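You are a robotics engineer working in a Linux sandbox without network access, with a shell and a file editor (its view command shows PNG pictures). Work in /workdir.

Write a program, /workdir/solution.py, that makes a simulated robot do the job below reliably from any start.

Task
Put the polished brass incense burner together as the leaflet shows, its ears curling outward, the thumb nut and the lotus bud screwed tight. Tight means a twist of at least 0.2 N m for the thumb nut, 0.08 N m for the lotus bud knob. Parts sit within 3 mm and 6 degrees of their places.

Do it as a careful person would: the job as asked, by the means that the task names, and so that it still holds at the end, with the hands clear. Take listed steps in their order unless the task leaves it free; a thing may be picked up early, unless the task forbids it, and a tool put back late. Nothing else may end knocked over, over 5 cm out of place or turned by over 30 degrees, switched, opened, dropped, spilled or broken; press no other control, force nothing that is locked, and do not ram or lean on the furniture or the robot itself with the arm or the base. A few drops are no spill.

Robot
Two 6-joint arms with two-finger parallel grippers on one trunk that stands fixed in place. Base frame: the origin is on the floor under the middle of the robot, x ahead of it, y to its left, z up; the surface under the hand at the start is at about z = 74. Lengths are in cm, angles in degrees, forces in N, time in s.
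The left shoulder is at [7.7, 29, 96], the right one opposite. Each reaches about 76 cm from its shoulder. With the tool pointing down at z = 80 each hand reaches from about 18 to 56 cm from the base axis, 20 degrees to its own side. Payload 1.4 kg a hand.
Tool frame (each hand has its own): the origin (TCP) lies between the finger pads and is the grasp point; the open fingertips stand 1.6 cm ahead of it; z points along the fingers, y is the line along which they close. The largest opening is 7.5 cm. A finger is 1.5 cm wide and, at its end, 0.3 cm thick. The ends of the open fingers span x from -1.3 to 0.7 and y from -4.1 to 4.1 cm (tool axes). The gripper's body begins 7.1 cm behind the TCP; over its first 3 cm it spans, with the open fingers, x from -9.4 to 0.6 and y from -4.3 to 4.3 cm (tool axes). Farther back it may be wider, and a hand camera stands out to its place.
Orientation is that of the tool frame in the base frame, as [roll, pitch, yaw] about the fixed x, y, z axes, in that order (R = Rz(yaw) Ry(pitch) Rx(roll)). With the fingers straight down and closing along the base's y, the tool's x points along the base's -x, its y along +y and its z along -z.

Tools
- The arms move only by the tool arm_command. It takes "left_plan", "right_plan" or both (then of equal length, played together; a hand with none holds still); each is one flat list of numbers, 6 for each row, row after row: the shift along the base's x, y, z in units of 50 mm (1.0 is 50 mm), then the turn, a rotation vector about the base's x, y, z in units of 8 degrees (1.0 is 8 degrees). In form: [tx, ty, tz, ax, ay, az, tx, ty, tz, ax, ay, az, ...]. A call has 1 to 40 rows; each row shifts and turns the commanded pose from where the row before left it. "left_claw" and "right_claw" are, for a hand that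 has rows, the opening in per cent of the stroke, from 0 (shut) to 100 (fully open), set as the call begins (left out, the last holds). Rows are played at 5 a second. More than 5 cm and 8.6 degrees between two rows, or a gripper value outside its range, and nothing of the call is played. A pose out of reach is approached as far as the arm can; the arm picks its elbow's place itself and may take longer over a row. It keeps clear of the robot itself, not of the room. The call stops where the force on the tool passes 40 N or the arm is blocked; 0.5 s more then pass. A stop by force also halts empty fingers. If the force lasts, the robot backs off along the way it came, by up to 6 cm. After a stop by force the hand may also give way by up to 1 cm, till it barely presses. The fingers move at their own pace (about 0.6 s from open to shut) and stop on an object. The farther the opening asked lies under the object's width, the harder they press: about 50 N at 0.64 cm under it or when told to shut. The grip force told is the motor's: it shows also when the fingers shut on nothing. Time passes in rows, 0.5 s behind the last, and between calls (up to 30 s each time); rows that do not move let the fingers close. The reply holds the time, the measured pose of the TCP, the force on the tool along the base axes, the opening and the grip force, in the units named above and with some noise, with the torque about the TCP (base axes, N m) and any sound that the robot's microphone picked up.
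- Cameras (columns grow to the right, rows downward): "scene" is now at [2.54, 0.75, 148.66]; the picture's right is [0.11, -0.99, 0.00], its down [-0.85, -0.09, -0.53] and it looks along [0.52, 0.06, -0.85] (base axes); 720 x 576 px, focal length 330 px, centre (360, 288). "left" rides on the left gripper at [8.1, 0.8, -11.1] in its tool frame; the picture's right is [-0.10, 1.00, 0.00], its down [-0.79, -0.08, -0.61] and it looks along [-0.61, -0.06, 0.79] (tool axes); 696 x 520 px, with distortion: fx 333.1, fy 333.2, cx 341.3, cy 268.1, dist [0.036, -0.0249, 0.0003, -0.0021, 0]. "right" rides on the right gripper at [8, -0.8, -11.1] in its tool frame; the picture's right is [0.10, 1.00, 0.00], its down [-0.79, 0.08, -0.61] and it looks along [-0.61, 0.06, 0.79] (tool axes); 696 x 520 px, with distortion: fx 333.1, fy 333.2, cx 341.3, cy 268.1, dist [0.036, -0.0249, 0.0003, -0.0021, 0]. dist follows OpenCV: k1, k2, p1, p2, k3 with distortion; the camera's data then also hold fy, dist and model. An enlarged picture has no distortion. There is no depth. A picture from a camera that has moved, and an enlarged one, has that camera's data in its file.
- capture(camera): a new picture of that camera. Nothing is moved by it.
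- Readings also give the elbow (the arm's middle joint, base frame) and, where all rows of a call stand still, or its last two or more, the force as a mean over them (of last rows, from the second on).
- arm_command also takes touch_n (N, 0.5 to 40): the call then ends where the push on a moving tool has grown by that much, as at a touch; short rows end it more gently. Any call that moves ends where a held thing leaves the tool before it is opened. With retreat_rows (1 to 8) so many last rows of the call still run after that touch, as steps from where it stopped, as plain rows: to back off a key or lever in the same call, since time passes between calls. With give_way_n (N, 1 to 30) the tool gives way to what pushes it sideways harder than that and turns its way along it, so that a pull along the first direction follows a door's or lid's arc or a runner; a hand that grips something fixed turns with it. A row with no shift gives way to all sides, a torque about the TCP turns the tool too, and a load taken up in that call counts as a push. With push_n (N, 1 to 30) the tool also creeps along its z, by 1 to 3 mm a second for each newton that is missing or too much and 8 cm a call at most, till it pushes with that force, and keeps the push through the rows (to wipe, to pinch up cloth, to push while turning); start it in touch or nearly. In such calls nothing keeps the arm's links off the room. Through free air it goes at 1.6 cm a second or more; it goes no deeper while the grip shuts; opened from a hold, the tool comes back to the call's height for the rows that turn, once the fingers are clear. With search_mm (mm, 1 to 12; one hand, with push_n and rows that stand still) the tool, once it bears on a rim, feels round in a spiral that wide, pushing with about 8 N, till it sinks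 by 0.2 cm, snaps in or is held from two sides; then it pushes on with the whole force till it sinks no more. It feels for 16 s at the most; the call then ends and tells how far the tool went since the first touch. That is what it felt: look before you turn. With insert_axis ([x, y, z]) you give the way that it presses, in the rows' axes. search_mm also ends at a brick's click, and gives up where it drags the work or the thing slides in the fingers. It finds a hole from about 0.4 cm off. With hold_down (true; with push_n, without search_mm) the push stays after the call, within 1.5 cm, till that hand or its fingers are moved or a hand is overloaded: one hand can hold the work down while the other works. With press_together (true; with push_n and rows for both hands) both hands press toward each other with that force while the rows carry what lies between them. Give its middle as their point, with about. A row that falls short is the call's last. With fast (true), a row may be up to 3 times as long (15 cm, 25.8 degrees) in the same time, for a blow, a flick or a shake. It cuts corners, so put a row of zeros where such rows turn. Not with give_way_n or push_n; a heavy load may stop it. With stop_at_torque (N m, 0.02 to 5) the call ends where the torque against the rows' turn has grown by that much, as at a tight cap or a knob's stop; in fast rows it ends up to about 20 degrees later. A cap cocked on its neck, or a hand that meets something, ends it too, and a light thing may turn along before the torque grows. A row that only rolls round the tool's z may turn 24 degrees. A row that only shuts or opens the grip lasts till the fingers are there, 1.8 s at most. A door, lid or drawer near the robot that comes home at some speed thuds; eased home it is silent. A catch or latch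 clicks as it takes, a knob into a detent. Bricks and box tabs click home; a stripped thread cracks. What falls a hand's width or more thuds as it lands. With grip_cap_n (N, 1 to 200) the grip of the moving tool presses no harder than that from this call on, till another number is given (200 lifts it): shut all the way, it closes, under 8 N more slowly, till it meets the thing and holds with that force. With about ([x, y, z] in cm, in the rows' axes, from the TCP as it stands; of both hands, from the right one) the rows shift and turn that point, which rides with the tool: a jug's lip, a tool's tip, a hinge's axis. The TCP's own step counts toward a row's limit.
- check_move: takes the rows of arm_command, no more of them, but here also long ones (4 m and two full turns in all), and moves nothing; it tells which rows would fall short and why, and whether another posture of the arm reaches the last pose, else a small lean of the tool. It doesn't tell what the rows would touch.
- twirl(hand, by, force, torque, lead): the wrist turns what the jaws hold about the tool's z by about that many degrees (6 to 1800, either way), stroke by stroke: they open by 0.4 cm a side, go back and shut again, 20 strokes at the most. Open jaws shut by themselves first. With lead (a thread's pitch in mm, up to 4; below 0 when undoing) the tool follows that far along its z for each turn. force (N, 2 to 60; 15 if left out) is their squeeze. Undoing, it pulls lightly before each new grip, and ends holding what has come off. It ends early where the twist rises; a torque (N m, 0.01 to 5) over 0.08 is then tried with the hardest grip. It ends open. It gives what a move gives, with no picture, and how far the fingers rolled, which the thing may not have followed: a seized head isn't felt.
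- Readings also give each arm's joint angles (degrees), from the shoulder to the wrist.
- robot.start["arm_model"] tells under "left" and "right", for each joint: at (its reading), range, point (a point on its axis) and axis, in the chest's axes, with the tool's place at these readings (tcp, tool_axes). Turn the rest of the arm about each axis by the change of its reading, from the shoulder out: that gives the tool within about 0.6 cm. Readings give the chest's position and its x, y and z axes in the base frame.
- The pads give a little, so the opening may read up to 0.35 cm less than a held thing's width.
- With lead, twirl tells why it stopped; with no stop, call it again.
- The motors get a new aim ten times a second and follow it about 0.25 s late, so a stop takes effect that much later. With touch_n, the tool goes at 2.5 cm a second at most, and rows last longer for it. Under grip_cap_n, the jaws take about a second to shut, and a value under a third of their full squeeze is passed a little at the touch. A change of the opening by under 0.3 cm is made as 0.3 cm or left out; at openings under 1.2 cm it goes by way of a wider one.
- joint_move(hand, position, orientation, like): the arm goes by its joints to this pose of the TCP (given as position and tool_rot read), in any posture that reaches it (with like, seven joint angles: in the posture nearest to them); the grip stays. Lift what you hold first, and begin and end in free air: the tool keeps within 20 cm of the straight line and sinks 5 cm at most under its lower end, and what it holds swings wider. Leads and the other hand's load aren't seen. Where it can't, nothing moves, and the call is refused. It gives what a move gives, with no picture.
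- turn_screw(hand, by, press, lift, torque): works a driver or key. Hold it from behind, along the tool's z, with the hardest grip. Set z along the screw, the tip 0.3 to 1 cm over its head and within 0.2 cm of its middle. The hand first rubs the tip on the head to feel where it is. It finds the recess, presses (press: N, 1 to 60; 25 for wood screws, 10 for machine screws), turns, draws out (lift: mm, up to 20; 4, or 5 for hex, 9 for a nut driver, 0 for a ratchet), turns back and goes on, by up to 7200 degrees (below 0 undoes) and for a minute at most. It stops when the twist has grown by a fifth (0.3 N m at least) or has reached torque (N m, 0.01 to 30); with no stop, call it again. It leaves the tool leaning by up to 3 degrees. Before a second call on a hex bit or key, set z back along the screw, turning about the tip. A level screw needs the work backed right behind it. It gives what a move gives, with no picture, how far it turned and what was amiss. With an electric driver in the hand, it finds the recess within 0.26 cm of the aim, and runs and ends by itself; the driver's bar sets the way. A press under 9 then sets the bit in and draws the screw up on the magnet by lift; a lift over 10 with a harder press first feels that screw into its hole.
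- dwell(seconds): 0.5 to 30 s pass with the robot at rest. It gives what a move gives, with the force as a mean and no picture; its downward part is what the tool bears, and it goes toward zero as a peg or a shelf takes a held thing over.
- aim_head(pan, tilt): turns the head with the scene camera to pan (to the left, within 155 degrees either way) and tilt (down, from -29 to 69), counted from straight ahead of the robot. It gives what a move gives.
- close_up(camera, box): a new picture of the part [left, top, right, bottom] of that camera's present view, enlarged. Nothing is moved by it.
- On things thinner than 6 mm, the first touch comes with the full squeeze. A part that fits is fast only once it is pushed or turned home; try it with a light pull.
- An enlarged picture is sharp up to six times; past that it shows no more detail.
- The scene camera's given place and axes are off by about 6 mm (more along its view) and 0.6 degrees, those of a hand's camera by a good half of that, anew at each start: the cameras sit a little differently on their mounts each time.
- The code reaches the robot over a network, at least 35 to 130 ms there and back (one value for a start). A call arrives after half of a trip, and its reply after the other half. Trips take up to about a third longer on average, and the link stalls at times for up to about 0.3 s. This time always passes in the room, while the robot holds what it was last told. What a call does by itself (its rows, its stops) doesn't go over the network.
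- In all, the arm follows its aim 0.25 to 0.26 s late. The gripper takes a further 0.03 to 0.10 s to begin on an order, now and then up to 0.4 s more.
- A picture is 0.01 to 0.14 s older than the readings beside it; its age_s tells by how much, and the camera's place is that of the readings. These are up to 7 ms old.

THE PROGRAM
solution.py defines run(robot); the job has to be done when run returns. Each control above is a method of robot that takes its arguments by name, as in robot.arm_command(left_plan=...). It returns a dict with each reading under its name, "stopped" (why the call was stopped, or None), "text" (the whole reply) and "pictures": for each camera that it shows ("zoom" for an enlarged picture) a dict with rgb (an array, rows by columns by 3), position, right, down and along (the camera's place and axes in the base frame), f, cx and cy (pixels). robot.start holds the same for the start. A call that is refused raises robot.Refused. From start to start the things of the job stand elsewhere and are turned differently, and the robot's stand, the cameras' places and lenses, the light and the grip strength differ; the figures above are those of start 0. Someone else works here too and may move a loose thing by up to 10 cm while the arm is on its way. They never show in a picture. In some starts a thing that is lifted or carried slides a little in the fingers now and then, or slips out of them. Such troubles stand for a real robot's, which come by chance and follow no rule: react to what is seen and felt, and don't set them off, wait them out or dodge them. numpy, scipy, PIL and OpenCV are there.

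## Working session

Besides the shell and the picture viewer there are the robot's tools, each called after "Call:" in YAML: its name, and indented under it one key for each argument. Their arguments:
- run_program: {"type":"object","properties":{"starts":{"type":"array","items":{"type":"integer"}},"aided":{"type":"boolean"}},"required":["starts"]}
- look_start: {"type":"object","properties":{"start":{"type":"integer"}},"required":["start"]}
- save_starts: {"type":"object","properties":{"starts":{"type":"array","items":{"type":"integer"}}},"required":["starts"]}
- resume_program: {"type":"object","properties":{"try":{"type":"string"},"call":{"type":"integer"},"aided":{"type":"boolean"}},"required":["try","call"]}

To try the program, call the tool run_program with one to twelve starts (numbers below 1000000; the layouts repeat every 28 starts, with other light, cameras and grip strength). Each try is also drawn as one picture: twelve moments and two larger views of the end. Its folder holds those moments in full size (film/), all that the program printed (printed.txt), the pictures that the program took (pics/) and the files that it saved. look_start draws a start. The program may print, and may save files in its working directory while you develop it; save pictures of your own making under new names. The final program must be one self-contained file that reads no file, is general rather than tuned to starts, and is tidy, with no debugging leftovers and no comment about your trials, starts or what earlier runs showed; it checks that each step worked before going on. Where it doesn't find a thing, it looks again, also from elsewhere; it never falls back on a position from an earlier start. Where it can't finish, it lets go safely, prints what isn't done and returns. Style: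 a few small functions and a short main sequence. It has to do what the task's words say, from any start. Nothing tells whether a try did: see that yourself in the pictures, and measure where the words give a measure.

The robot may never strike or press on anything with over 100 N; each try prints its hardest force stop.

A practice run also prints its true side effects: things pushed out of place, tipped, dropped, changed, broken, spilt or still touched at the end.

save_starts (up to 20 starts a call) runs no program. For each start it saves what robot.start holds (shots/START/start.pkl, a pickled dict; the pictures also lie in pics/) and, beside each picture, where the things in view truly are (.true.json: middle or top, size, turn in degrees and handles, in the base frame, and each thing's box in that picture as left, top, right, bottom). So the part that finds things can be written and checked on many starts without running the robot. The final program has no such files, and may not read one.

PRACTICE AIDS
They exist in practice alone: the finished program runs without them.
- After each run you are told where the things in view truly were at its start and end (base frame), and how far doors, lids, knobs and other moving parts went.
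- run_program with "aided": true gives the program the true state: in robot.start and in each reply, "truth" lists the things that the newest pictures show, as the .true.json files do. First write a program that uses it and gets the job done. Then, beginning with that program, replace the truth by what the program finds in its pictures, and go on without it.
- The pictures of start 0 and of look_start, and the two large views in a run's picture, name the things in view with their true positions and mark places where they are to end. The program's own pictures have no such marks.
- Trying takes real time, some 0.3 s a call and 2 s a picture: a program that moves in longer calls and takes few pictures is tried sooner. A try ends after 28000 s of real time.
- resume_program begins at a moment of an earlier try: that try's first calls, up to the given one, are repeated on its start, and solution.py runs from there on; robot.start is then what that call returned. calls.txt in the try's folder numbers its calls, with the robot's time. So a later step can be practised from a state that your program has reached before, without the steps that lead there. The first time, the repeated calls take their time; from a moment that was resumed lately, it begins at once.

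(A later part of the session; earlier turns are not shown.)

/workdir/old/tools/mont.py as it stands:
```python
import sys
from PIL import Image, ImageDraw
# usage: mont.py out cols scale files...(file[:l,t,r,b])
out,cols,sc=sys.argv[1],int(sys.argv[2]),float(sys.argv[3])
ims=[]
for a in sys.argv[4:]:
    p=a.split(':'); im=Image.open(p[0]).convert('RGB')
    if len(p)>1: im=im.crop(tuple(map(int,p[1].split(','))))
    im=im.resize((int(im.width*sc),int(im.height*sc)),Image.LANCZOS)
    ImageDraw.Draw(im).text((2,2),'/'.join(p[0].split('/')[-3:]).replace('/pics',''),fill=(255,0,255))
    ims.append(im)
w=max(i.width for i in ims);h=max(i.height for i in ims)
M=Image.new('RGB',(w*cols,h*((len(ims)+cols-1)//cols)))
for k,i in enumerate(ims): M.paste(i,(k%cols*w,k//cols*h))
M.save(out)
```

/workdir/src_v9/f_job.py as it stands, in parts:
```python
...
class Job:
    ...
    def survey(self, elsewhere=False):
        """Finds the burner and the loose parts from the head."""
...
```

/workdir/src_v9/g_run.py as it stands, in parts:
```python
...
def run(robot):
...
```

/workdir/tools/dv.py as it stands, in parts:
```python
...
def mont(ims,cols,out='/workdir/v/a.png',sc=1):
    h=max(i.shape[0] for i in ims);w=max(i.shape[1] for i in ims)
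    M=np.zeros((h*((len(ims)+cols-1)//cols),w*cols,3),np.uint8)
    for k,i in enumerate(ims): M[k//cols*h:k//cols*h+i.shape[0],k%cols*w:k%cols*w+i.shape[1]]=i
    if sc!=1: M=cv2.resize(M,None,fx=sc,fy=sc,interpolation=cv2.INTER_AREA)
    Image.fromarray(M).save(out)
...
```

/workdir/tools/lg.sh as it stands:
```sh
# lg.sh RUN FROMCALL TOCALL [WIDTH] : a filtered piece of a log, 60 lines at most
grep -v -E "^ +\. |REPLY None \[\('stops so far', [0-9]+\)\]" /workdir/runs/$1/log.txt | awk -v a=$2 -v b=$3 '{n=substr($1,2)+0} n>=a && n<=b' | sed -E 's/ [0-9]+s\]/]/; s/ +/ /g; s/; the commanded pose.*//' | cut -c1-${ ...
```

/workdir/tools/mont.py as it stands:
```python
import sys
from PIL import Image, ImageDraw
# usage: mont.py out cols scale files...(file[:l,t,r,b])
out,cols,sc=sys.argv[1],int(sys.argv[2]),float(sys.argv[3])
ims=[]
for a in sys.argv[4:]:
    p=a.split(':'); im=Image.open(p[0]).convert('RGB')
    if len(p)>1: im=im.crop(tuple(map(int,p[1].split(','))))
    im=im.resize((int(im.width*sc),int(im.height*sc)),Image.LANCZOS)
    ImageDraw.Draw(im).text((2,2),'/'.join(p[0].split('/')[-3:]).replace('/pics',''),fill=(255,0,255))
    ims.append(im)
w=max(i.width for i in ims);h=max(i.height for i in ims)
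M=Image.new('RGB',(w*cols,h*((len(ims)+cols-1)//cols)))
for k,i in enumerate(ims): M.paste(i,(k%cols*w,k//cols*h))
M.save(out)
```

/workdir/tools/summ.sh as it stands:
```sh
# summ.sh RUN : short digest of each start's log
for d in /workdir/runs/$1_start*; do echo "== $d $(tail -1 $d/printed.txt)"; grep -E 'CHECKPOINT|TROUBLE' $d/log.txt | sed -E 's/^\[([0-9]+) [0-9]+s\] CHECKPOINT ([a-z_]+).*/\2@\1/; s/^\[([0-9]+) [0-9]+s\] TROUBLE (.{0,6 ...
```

```bash
cd /workdir; sh tools/lg.sh 048_start35 30 70 230; ls runs/048_start35 | grep jpg | head -12 | tr '\n' ' '; echo; sh tools/lg.sh 048_start32 325 385 200 | grep -v 'sink 1\|burner'
```

```text
[34] survey 72 [('plinth', [22.0, -11.0, 79.0, 1.0]), ('stem', [44.0, 42.0, 77.0, 1.0]), ('bowl', [65.0, 45.0, 79.0, 0.95]), ('thumb ', [55.0, -17.0, 76.0, 1.0]), ('first ', [61.0, -6.0, 78.0, 1.0]), ('second', [61.0, -15.0, 78.0,
[34] plan plinth 1.2 right 0 use 0 [44 37 93 70 -6 16] [40 47 73 79 -5 13] [28. -8. 74.] [0. 0. 1.]
[37] look plinth 0.75 jump [ 1.69 -1.14 0.43 -4.11 2.95 2.37] part [ 22.22 -10.5 79.02] [-0. -0. 1.] -0.0 
[37] plan plinth 1.2 right 0 use 0 [ 46 32 100 62 -8 20] [41 42 82 71 -7 17] [28. -8. 74.] [0. 0. 1.]
[39] look plinth 0.81 jump [-0.02 -0.33 -0.08 -0.19 0.02 -0.27] part [ 22.22 -10.5 79.02] [-0. -0. 1.] -0.0 
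[41] grip plinth 1.2 54.6 [-0.02 -0.04 0.01 0.2 -0.11 -0.5 ]
[44] drag [-0.11 0.24 0.25 -0.07 1.83 -1.57] [ 1.02 -0.63 0. ]
[47] drag [ 0.07 -0.12 0.23 -0.94 0.92 1.83] [-0.02 0.94 0. ]
[57] survey 67 [('plinth', [29.0, -9.0, 79.0, 1.0]), ('stem', [44.0, 42.0, 77.0, 1.0]), ('bowl', [65.0, 45.0, 79.0, 0.95]), ('thumb ', [55.0, -17.0, 76.0, 1.0]), ('first ', [61.0, -6.0, 78.0, 1.0]), ('second', [61.0, -15.0, 78.0, 
[57] CHECKPOINT plinth call 57
[57] plan stem 1.2 left 0 use 0 [ 8 40 80 53 -7 -22] [-69 49 61 64 -3 -6] [29. -9. 76.] [0. 0. 1.]
[60] look stem 0.26 jump [ 2.8 -2.35 2.58 -0.14 -0.07 5.53] part [44.24 42.52 76.82] [-0.32 -0.47 0.82] -0.157 
[60] TROUBLE the stem is not where it was
d001_survey.jpg d002_look_plinth.jpg d003_look_plinth.jpg d004_look_plinth.jpg d005_survey.jpg d006_look_plinth.jpg d007_look_plinth.jpg d008_survey.jpg d009_look_stem.jpg d010_survey.jpg d011_look_stem.jpg d012_survey.jpg 
[327] look lotus bud 0.17 jump [-2.16 -1.92 0.56 -0.3 0.1 5.83] part [ 42.23 -19.46 75.77] [-0.82 0.57 -0.03] -0.025 
[327] TROUBLE the lotus bud is not where it was
[336] survey 60 [('lotus ', None)]
[343] TROUBLE the lotus bud is not in sight
[351] survey 60 [('lotus ', None)]
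[359] TROUBLE the lotus bud is not in sight
[366] survey 60 [('lotus ', None)]
[373] TROUBLE the lotus bud is not in sight
[380] survey 60 [('lotus ', None)]
```

```bash
cd /workdir; ls runs/048_start32 | grep jpg | tail -42 | head -10 | tr '\n' ' '; python3 tools/mont.py /tmp/m.png 2 0.8 runs/048_start35/d009_look_stem.jpg runs/048_start35/d011_look_stem.jpg; python3 - <<'EOF'
import glob,re
fs=sorted(glob.glob('/workdir/runs/048_start32/d*.jpg')); i=[k for k,f in enumerate(fs) if 'look_lotus' in f][0]; print(fs[i-1:i+3])
import subprocess; subprocess.run(['python3','/workdir/tools/mont.py','/tmp/m2.png','2','0.55',fs[0],fs[i],fs[i+1],fs[i-1]])
EOF
```

```text
d038_observe_second_ear.jpg d039_observe_second_ear.jpg d040_look_lid.jpg d041_look_lid.jpg d042_observe_lid.jpg d043_observe_lid.jpg d044_observe_lid.jpg d045_observe_lid.jpg d046_look_lotus_bud.jpg d047_survey.jpg ['/workdir/runs/048_start32/d045_observe_lid.jpg', '/workdir/runs/048_start32/d046_look_lotus_bud.jpg', '/workdir/runs/048_start32/d047_survey.jpg', '/workdir/runs/048_start32/d048_search.jpg']
```

View /tmp/m.png

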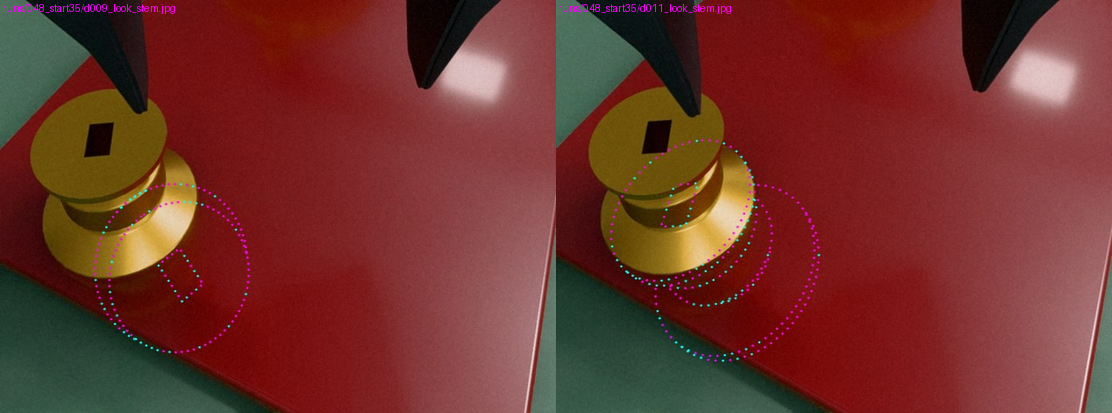

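View /workdir/runs/048_start32/film.png

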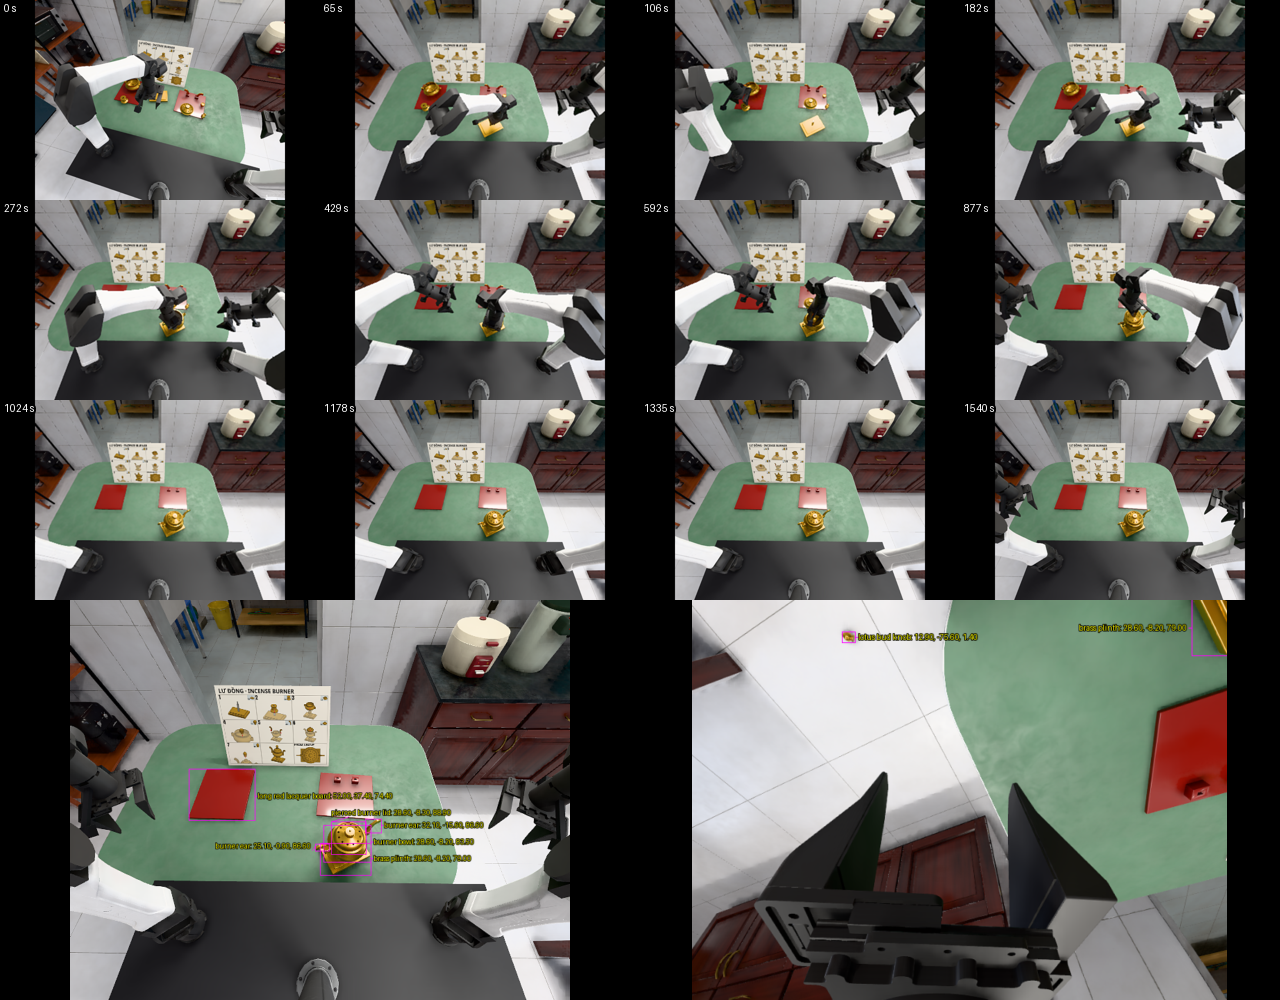

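```bash
cd /workdir; grep -h "heard" runs/04[78]_start*/log.txt /dev/null -H | sed -E 's/runs.//; s/.log.txt//; s/\(.stops so far., [0-9]\),? ?//; s/ [0-9]+s\]/]/' | cut -c1-110 | head -20; sh tools/summ.sh 048 | grep -A1 start32 | cut -c1-200; sh tools/lg.sh 048_start32 0 330 170 | grep -E 'plan |survey|grip' | tail -22
```

```text
048_start32:[107] REPLY None [('heard', 'thud, thud')]
== /workdir/runs/048_start32 Not in place: lotus bud.
survey@9 plinth@32 stem@68 bowl@98 thumb_nut@238 first_ear@268 second_ear@296 lid@323 <<327 the lotus bud is not where it was>> <<343 the lotus bud is not in sight>> <<359 the lotus bud is not in sigh
[7] survey 70 [('plinth', [52.0, 15.0, 79.0, 1.0]), ('stem', [42.0, 39.0, 77.0, 1.0]), ('bowl', [56.0, 37.0, 79.0, 1.0]), ('thumb ', [51.0, -19.0, 76.0, 1.0]), ('first ',
[9] CHECKPOINT survey call 9
[9] plan plinth 1.2 left 0 use 0 [-20 56 49 70 8 57] [-60 47 66 58 1 4] [28. -8. 74.] [0. 0. 1.]
[12] plan plinth 1.2 left 0 use 0 [-20 58 45 73 8 58] [-60 48 63 60 1 5] [28. -8. 74.] [0. 0. 1.]
[16] grip plinth 0.69 54.5 [-0. 0.04 -0.12 0.14 0.19 0.09]
[32] survey 61 [('plinth', [28.0, -8.0, 79.0, 1.0]), ('stem', [42.0, 39.0, 77.0, 1.0]), ('bowl', [56.0, 37.0, 79.0, 1.0]), ('thumb ', [51.0, -19.0, 76.0, 1.0]), ('first '
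[32] plan stem 1.2 left 0 use 0 [13 34 89 49 4 27] [-60 47 64 60 0 5] [28. -8. 76.] [0. 0. 1.]
[35] plan stem 1.2 left 0 use 0 [12 37 86 53 1 24] [-61 50 59 66 -1 5] [28. -8. 76.] [0. 0. 1.]
[39] grip stem 4.14 54.1 [ 0.06 0.05 0.06 -0.15 0.06 0.08]
[68] plan bowl 1.2 left 0 use 0 [ 3 51 52 58 -4 -9] [-58 31 75 73 20 82] [28. -8. 80.] [0. 0. 1.]
[72] plan bowl 1.2 left 0 use 0 [ 2 52 52 57 -5 -9] [-58 31 76 71 19 81] [28. -8. 80.] [0. 0. 1.]
[76] grip bowl 0.36 53.2 [ 0.09 -0.07 0.19 0.07 -0.35 0.21]
[98] plan thumb nut 0.65 right 0 use 0 [ 20 52 60 69 -1 -99] [ 54 15 101 66 0 -92] [28. -8. 82.] [0. 0. 1.]
[102] plan thumb nut 0.6 right 0 use 0 [ 19 54 57 71 -1 -94] [ 52 15 102 65 0 -102] [28. -8. 82.] [0. 0. 1.]
[106] grip thumb nut 2.63 54.4 [ 0.02 -0.04 -0.05 -0.09 -0.01 0.15]
```

```bash
cd /workdir; awk '/CHECKPOINT bowl/{f=1} f' runs/048_start32/log.txt | grep -v guesses | head -14 | cut -c1-200; sed -n 98,108p runs/048_start32/calls.txt | tr '\n' ';'; ls runs/048_start32/*thumb_nut*.jpg | head -3; python3 tools/mont.py /tmp/m.png 2 0.8 $(ls runs/048_start32/*look_thumb_nut*.jpg | head -2); python3 - <<'EOF'
from PIL import Image
im=Image.open('/workdir/runs/048_start32/d004_survey.jpg'); print(im.size); w,h=im.size
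im.crop((int(w*.55),int(h*.1),int(w*.9),int(h*.7))).save('/tmp/m2.png')
EOF
```

```text
[98 466s] CHECKPOINT bowl call 98
      . plans [-1.0, 0.65]
[98 467s] plan thumb nut 0.65 right 0 use 0 [ 20  52  60  69  -1 -99] [ 54  15 101  66   0 -92] [28. -8. 82.] [0. 0. 1.]
      . travel left [26. 44. 98.] [35.  2. 87. 89.  0.  7.] [2.5, 2.5, 2.5, 2.5, 2.5, 2.5]
      . travel right [ 50.94 -18.62  83.15] [  20.   48.   55.   78.   -1. -100.] [2.5, 2.5, 2.5, 2.5, 2.5, 2.5]
[102 484s] look thumb nut 0.87 jump [-0.3   0.39  0.33  0.25 -0.5   6.05] part [ 50.97 -18.52  75.93] [-0.   -0.01  1.  ] 0.013 
      . plans [0.6]
[102 485s] plan thumb nut 0.6 right 0 use 0 [ 19  54  57  71  -1 -94] [  52   15  102   65    0 -102] [28. -8. 82.] [0. 0. 1.]
[104 490s] look thumb nut 0.91 jump [ 0.01  0.17 -0.02 -0.3  -0.26  0.24] part [ 50.97 -18.52  75.93] [-0.   -0.01  1.  ] -0.011 
[106 496s] grip thumb nut 2.63 54.4 [ 0.02 -0.04 -0.05 -0.09 -0.01  0.15]
[107 501s] REPLY None [('heard', 'thud, thud')]
[107 501s] lift 2.63 [-0.02 -0.26 -0.11  0.08 -0.02 -0.01]
      . travel right [28.19 -8.11 89.5 ] [  52.   11.   97.   74.   -1. -102.] [0.2, 1.8, 1.8, 1.8, 1.8, 1.8]
      . travel left [32.14 13.81 95.  ] [-15.  -2. 103.  67.  44.  76.] [2.5, 2.5, 2.5, 2.5, 2.5, 2.5]
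98 294.4 s close_up;99 304.8 s arm_command;100 306.5 s arm_command;101 311.9 s arm_command;102 312.0 s close_up;103 317.1 s arm_command;104 317.1 s close_up;105 321.0 s arm_command;106 322.8 s arm_command;107 327.1 s arm_command;108 333.3 s arm_command;runs/048_start32/d017_look_thumb_nut.jpg
runs/048_start32/d018_look_thumb_nut.jpg
runs/048_start32/d019_observe_thumb_nut.jpg
(1440, 716)
```

View /tmp/m.png

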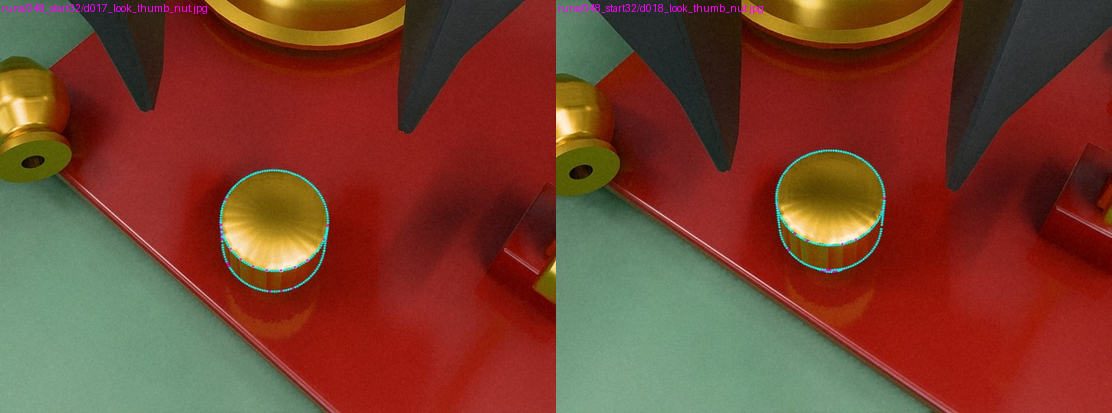

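```bash
cd /workdir; python3 - <<'EOF'
from PIL import Image
import glob
fs=sorted(glob.glob('/workdir/runs/048_start32/d*survey.jpg'))[:3]
ims=[Image.open(f).crop((860,130,1120,400)).resize((520,540),Image.LANCZOS) for f in fs[1:3]]
o=Image.new('RGB',(1040,540)); [o.paste(im,(520*i,0)) for i,im in enumerate(ims)]; o.save('/tmp/m.png')
EOF
for d in runs/04[78]_start*; do python3 - <<EOF
import re
t=open('$d/log.txt').read()
m=re.findall(r'\] (look lotus bud .*)',t)
print('$d'[5:], re.sub(r' +',' ',m[0])[:140] if m else '')
EOF
done; sh tools/lg.sh 048_start30 120 215 190 | grep -v 'burner\|sink' | sed -E 's/, \(.first.*//' | head -48
```

```text
047_start22 look lotus bud 0.85 jump [ 0.15 0.09 -0.53 1.73 1.73 2.61] part [ 46.34 -21.29 75.71] [-0.47 0.88 0.04] 0.027 
047_start23 look lotus bud 0.84 jump [ 0.35 -0.56 -0.57 0.9 0.45 -0.8 ] part [ 44.01 -17.69 76.39] [ 0.01 -0.01 1. ] 0.009 
047_start24 look lotus bud 0.89 jump [ 0.53 0.78 1.1 -0.64 -2.05 -2.02] part [ 39.9 -23.33 75.68] [-0.78 0.07 -0.62] 0.019 
047_start25 
047_start26 look lotus bud 0.89 jump [ 0.34 0.75 -0.24 0.81 0.01 -1.38] part [ 53.8 -10. 75.66] [0.91 0.41 0.01] -0.027 
047_start27 look lotus bud 0.85 jump [-0.77 0.42 -0.34 -1. 0.53 -2.9 ] part [ 46.51 -21.77 75.73] [-0.71 0.7 -0.01] 0.019 
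047_start44 
047_start49 look lotus bud 0.86 jump [-0.19 -0.19 0.56 2.54 1.55 -1.88] part [ 38.81 -24.25 75.66] [-0.79 0.23 -0.57] -0.04 
048_start28 look lotus bud 0.79 jump [ 0.39 2.42 0.13 0.22 -0.24 -6.67] part [ 59.65 -32.06 75.72] [-1. 0.04 0.01] 0.041 
048_start29 look lotus bud 0.86 jump [ 1.11 -0.43 -0.14 3.42 -1.36 -0.16] part [ 42.95 -15.26 75.77] [0.52 0.85 0.05] -0.02 
048_start30 
048_start31 look lotus bud 0.8 jump [ 0.67 -0.31 -0.94 1.31 -1.42 1.7 ] part [ 43.47 -10.66 75.71] [-0.69 -0.72 -0.01] -0.02 
048_start32 look lotus bud 0.17 jump [-2.16 -1.92 0.56 -0.3 0.1 5.83] part [ 42.23 -19.46 75.77] [-0.82 0.57 -0.03] -0.025 
048_start33 look lotus bud 0.49 jump [ 1.52 -0.97 -2.05 -0.66 1.26 -4.47] part [ 45.81 -21.04 75.63] [-0.89 -0.34 0.3 ] 0.304 
048_start35 
048_start38 look lotus bud 0.78 jump [-0.51 -0.58 -0.29 0.4 0.93 -1.76] part [ 44.98 -20.42 75.72] [-0.33 -0.8 0.5 ] 0.366 
048_start40 look lotus bud 0.78 jump [ 0.49 -0.22 0.09 0.09 -4.19 0.22] part [ 41.89 -17.42 75.64] [-0.99 0.05 -0.09] 0.011 
048_start44 look lotus bud 0.77 jump [-1.09 -0.67 -0.89 -3.28 -0.49 5.36] part [ 44.41 -13.11 76.4 ] [-0.04 0.01 1. ] -0.014 
[121] look thumb nut 0.91 jump [-1.22 1.09 2.03 -1.51 -0.76 -3.22] part [ 44.99 -31.46 75.8 ] [ 0.01 -0. 1. ] 0.001 
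[121] plan thumb nut 0.65 right 0 use 0 [ 2 42 86 50 -2 -91] [ 50 16 105 57 -1 -99] [28. -8. 82.] [0. 0. 1.]
[123] look thumb nut 0.82 jump [-0.08 -0.05 0.01 0.13 0.03 -0.16] part [ 44.99 -31.46 75.8 ] [0.01 0. 1. ] -0.0 
[123] plan thumb nut 0.65 right 0 use 0 [ 2 42 86 50 -1 -91] [ 50 16 105 57 -1 -99] [28. -8. 82.] [0. 0. 1.]
[125] look thumb nut 0.82 jump [ 0.04 0.04 0.02 0.11 -0.17 -0.1 ] part [ 44.99 -31.46 75.8 ] [ 0.01 -0. 1. ] 0.006 
[127] grip thumb nut 2.62 58.8 [ 0. 0. -0.04 -0.08 -0.01 -0.03]
[128] lift 2.62 [ 0.01 -0.15 0.19 0.05 0.11 0.1 ]
[133] observe [0.8 0.7] [0.59 0.8 ] jump [ 1.39 -0.54 -2.04 -0.75 -0.71 3.14] slid [-0.07 0.06 -0.03 -1.16 -1.04 0.34]
[136] observe [0.76 0.61] [0.49 0.77] jump [ 0.22 0.19 -0.12 0.1 0.42 0.17] slid [ 0.07 -0.12 0. 1.87 1.55 0.11]
[139] observe [0.75 0.63] [0.54 0.75] jump [-0.08 0.04 0.17 -0.46 -0.55 1.52] slid [-0.06 0.03 -0. -0.52 -0.92 -0.47]
[142] observe [0.78 0.68] [0.54 0.77] jump [-0.1 -0.28 -0.1 0.14 0.38 0.48] slid [-0.01 0.03 0.09 -0.39 0.59 -0.03]
[145] observe [0.8 0.68] [0.65 0.76] jump [-0. 0. -0.03 0.07 -0.05 0.02] slid [ 0.02 0.02 -0.09 -0.36 -0.6 -0.62]
[145] miss [ 0.02 -0.06 0. ] [-0.18 -0.8 -1.11]
[150] observe [0.78 0.69] [0.62 0.75] jump [ 0.02 -0.04 0.05 0.06 0.07 0.07] slid [ 0.05 0.07 -0.05 -1.04 0.64 0.19]
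[150] seated [ 0.04 -0.11 0.54 -1.2 0.16 -0.09] 
[153] stroke 0.54 190 [3.5, 3.4, 1.2] [0.03, 0.0, 0.08] 2.62 
[160] stroke 0.48 190 [1.3, 1.6, 3.2] [0.01, 0.0, 0.07] 2.65 
[166] no grip 0.0 41.7 [-1.7, -1.1, -0.2]
[166] TROUBLE the thumb nut is not in the fingers
[176] survey 67 [('thumb ', [28.0, -8.0, 84.0, 1.0])
[182] observe [0.73 0.72] [0.3 0.81] jump [-0.07 0.18 -0.15 -0.27 0.25 -3.12] slid 
[182] TROUBLE the thumb nut is not seen where it should be
[193] survey 67 [('thumb ', [28.0, -8.0, 84.0, 1.0])
[200] observe [0.74 0.73] [0.31 0.81] jump [-0.03 0.16 -0.14 -0.21 0.23 -3.21] slid 
[200] TROUBLE the thumb nut is not seen where it should be
[210] survey 67 [('thumb ', [28.0, -8.0, 84.0, 1.0])
```

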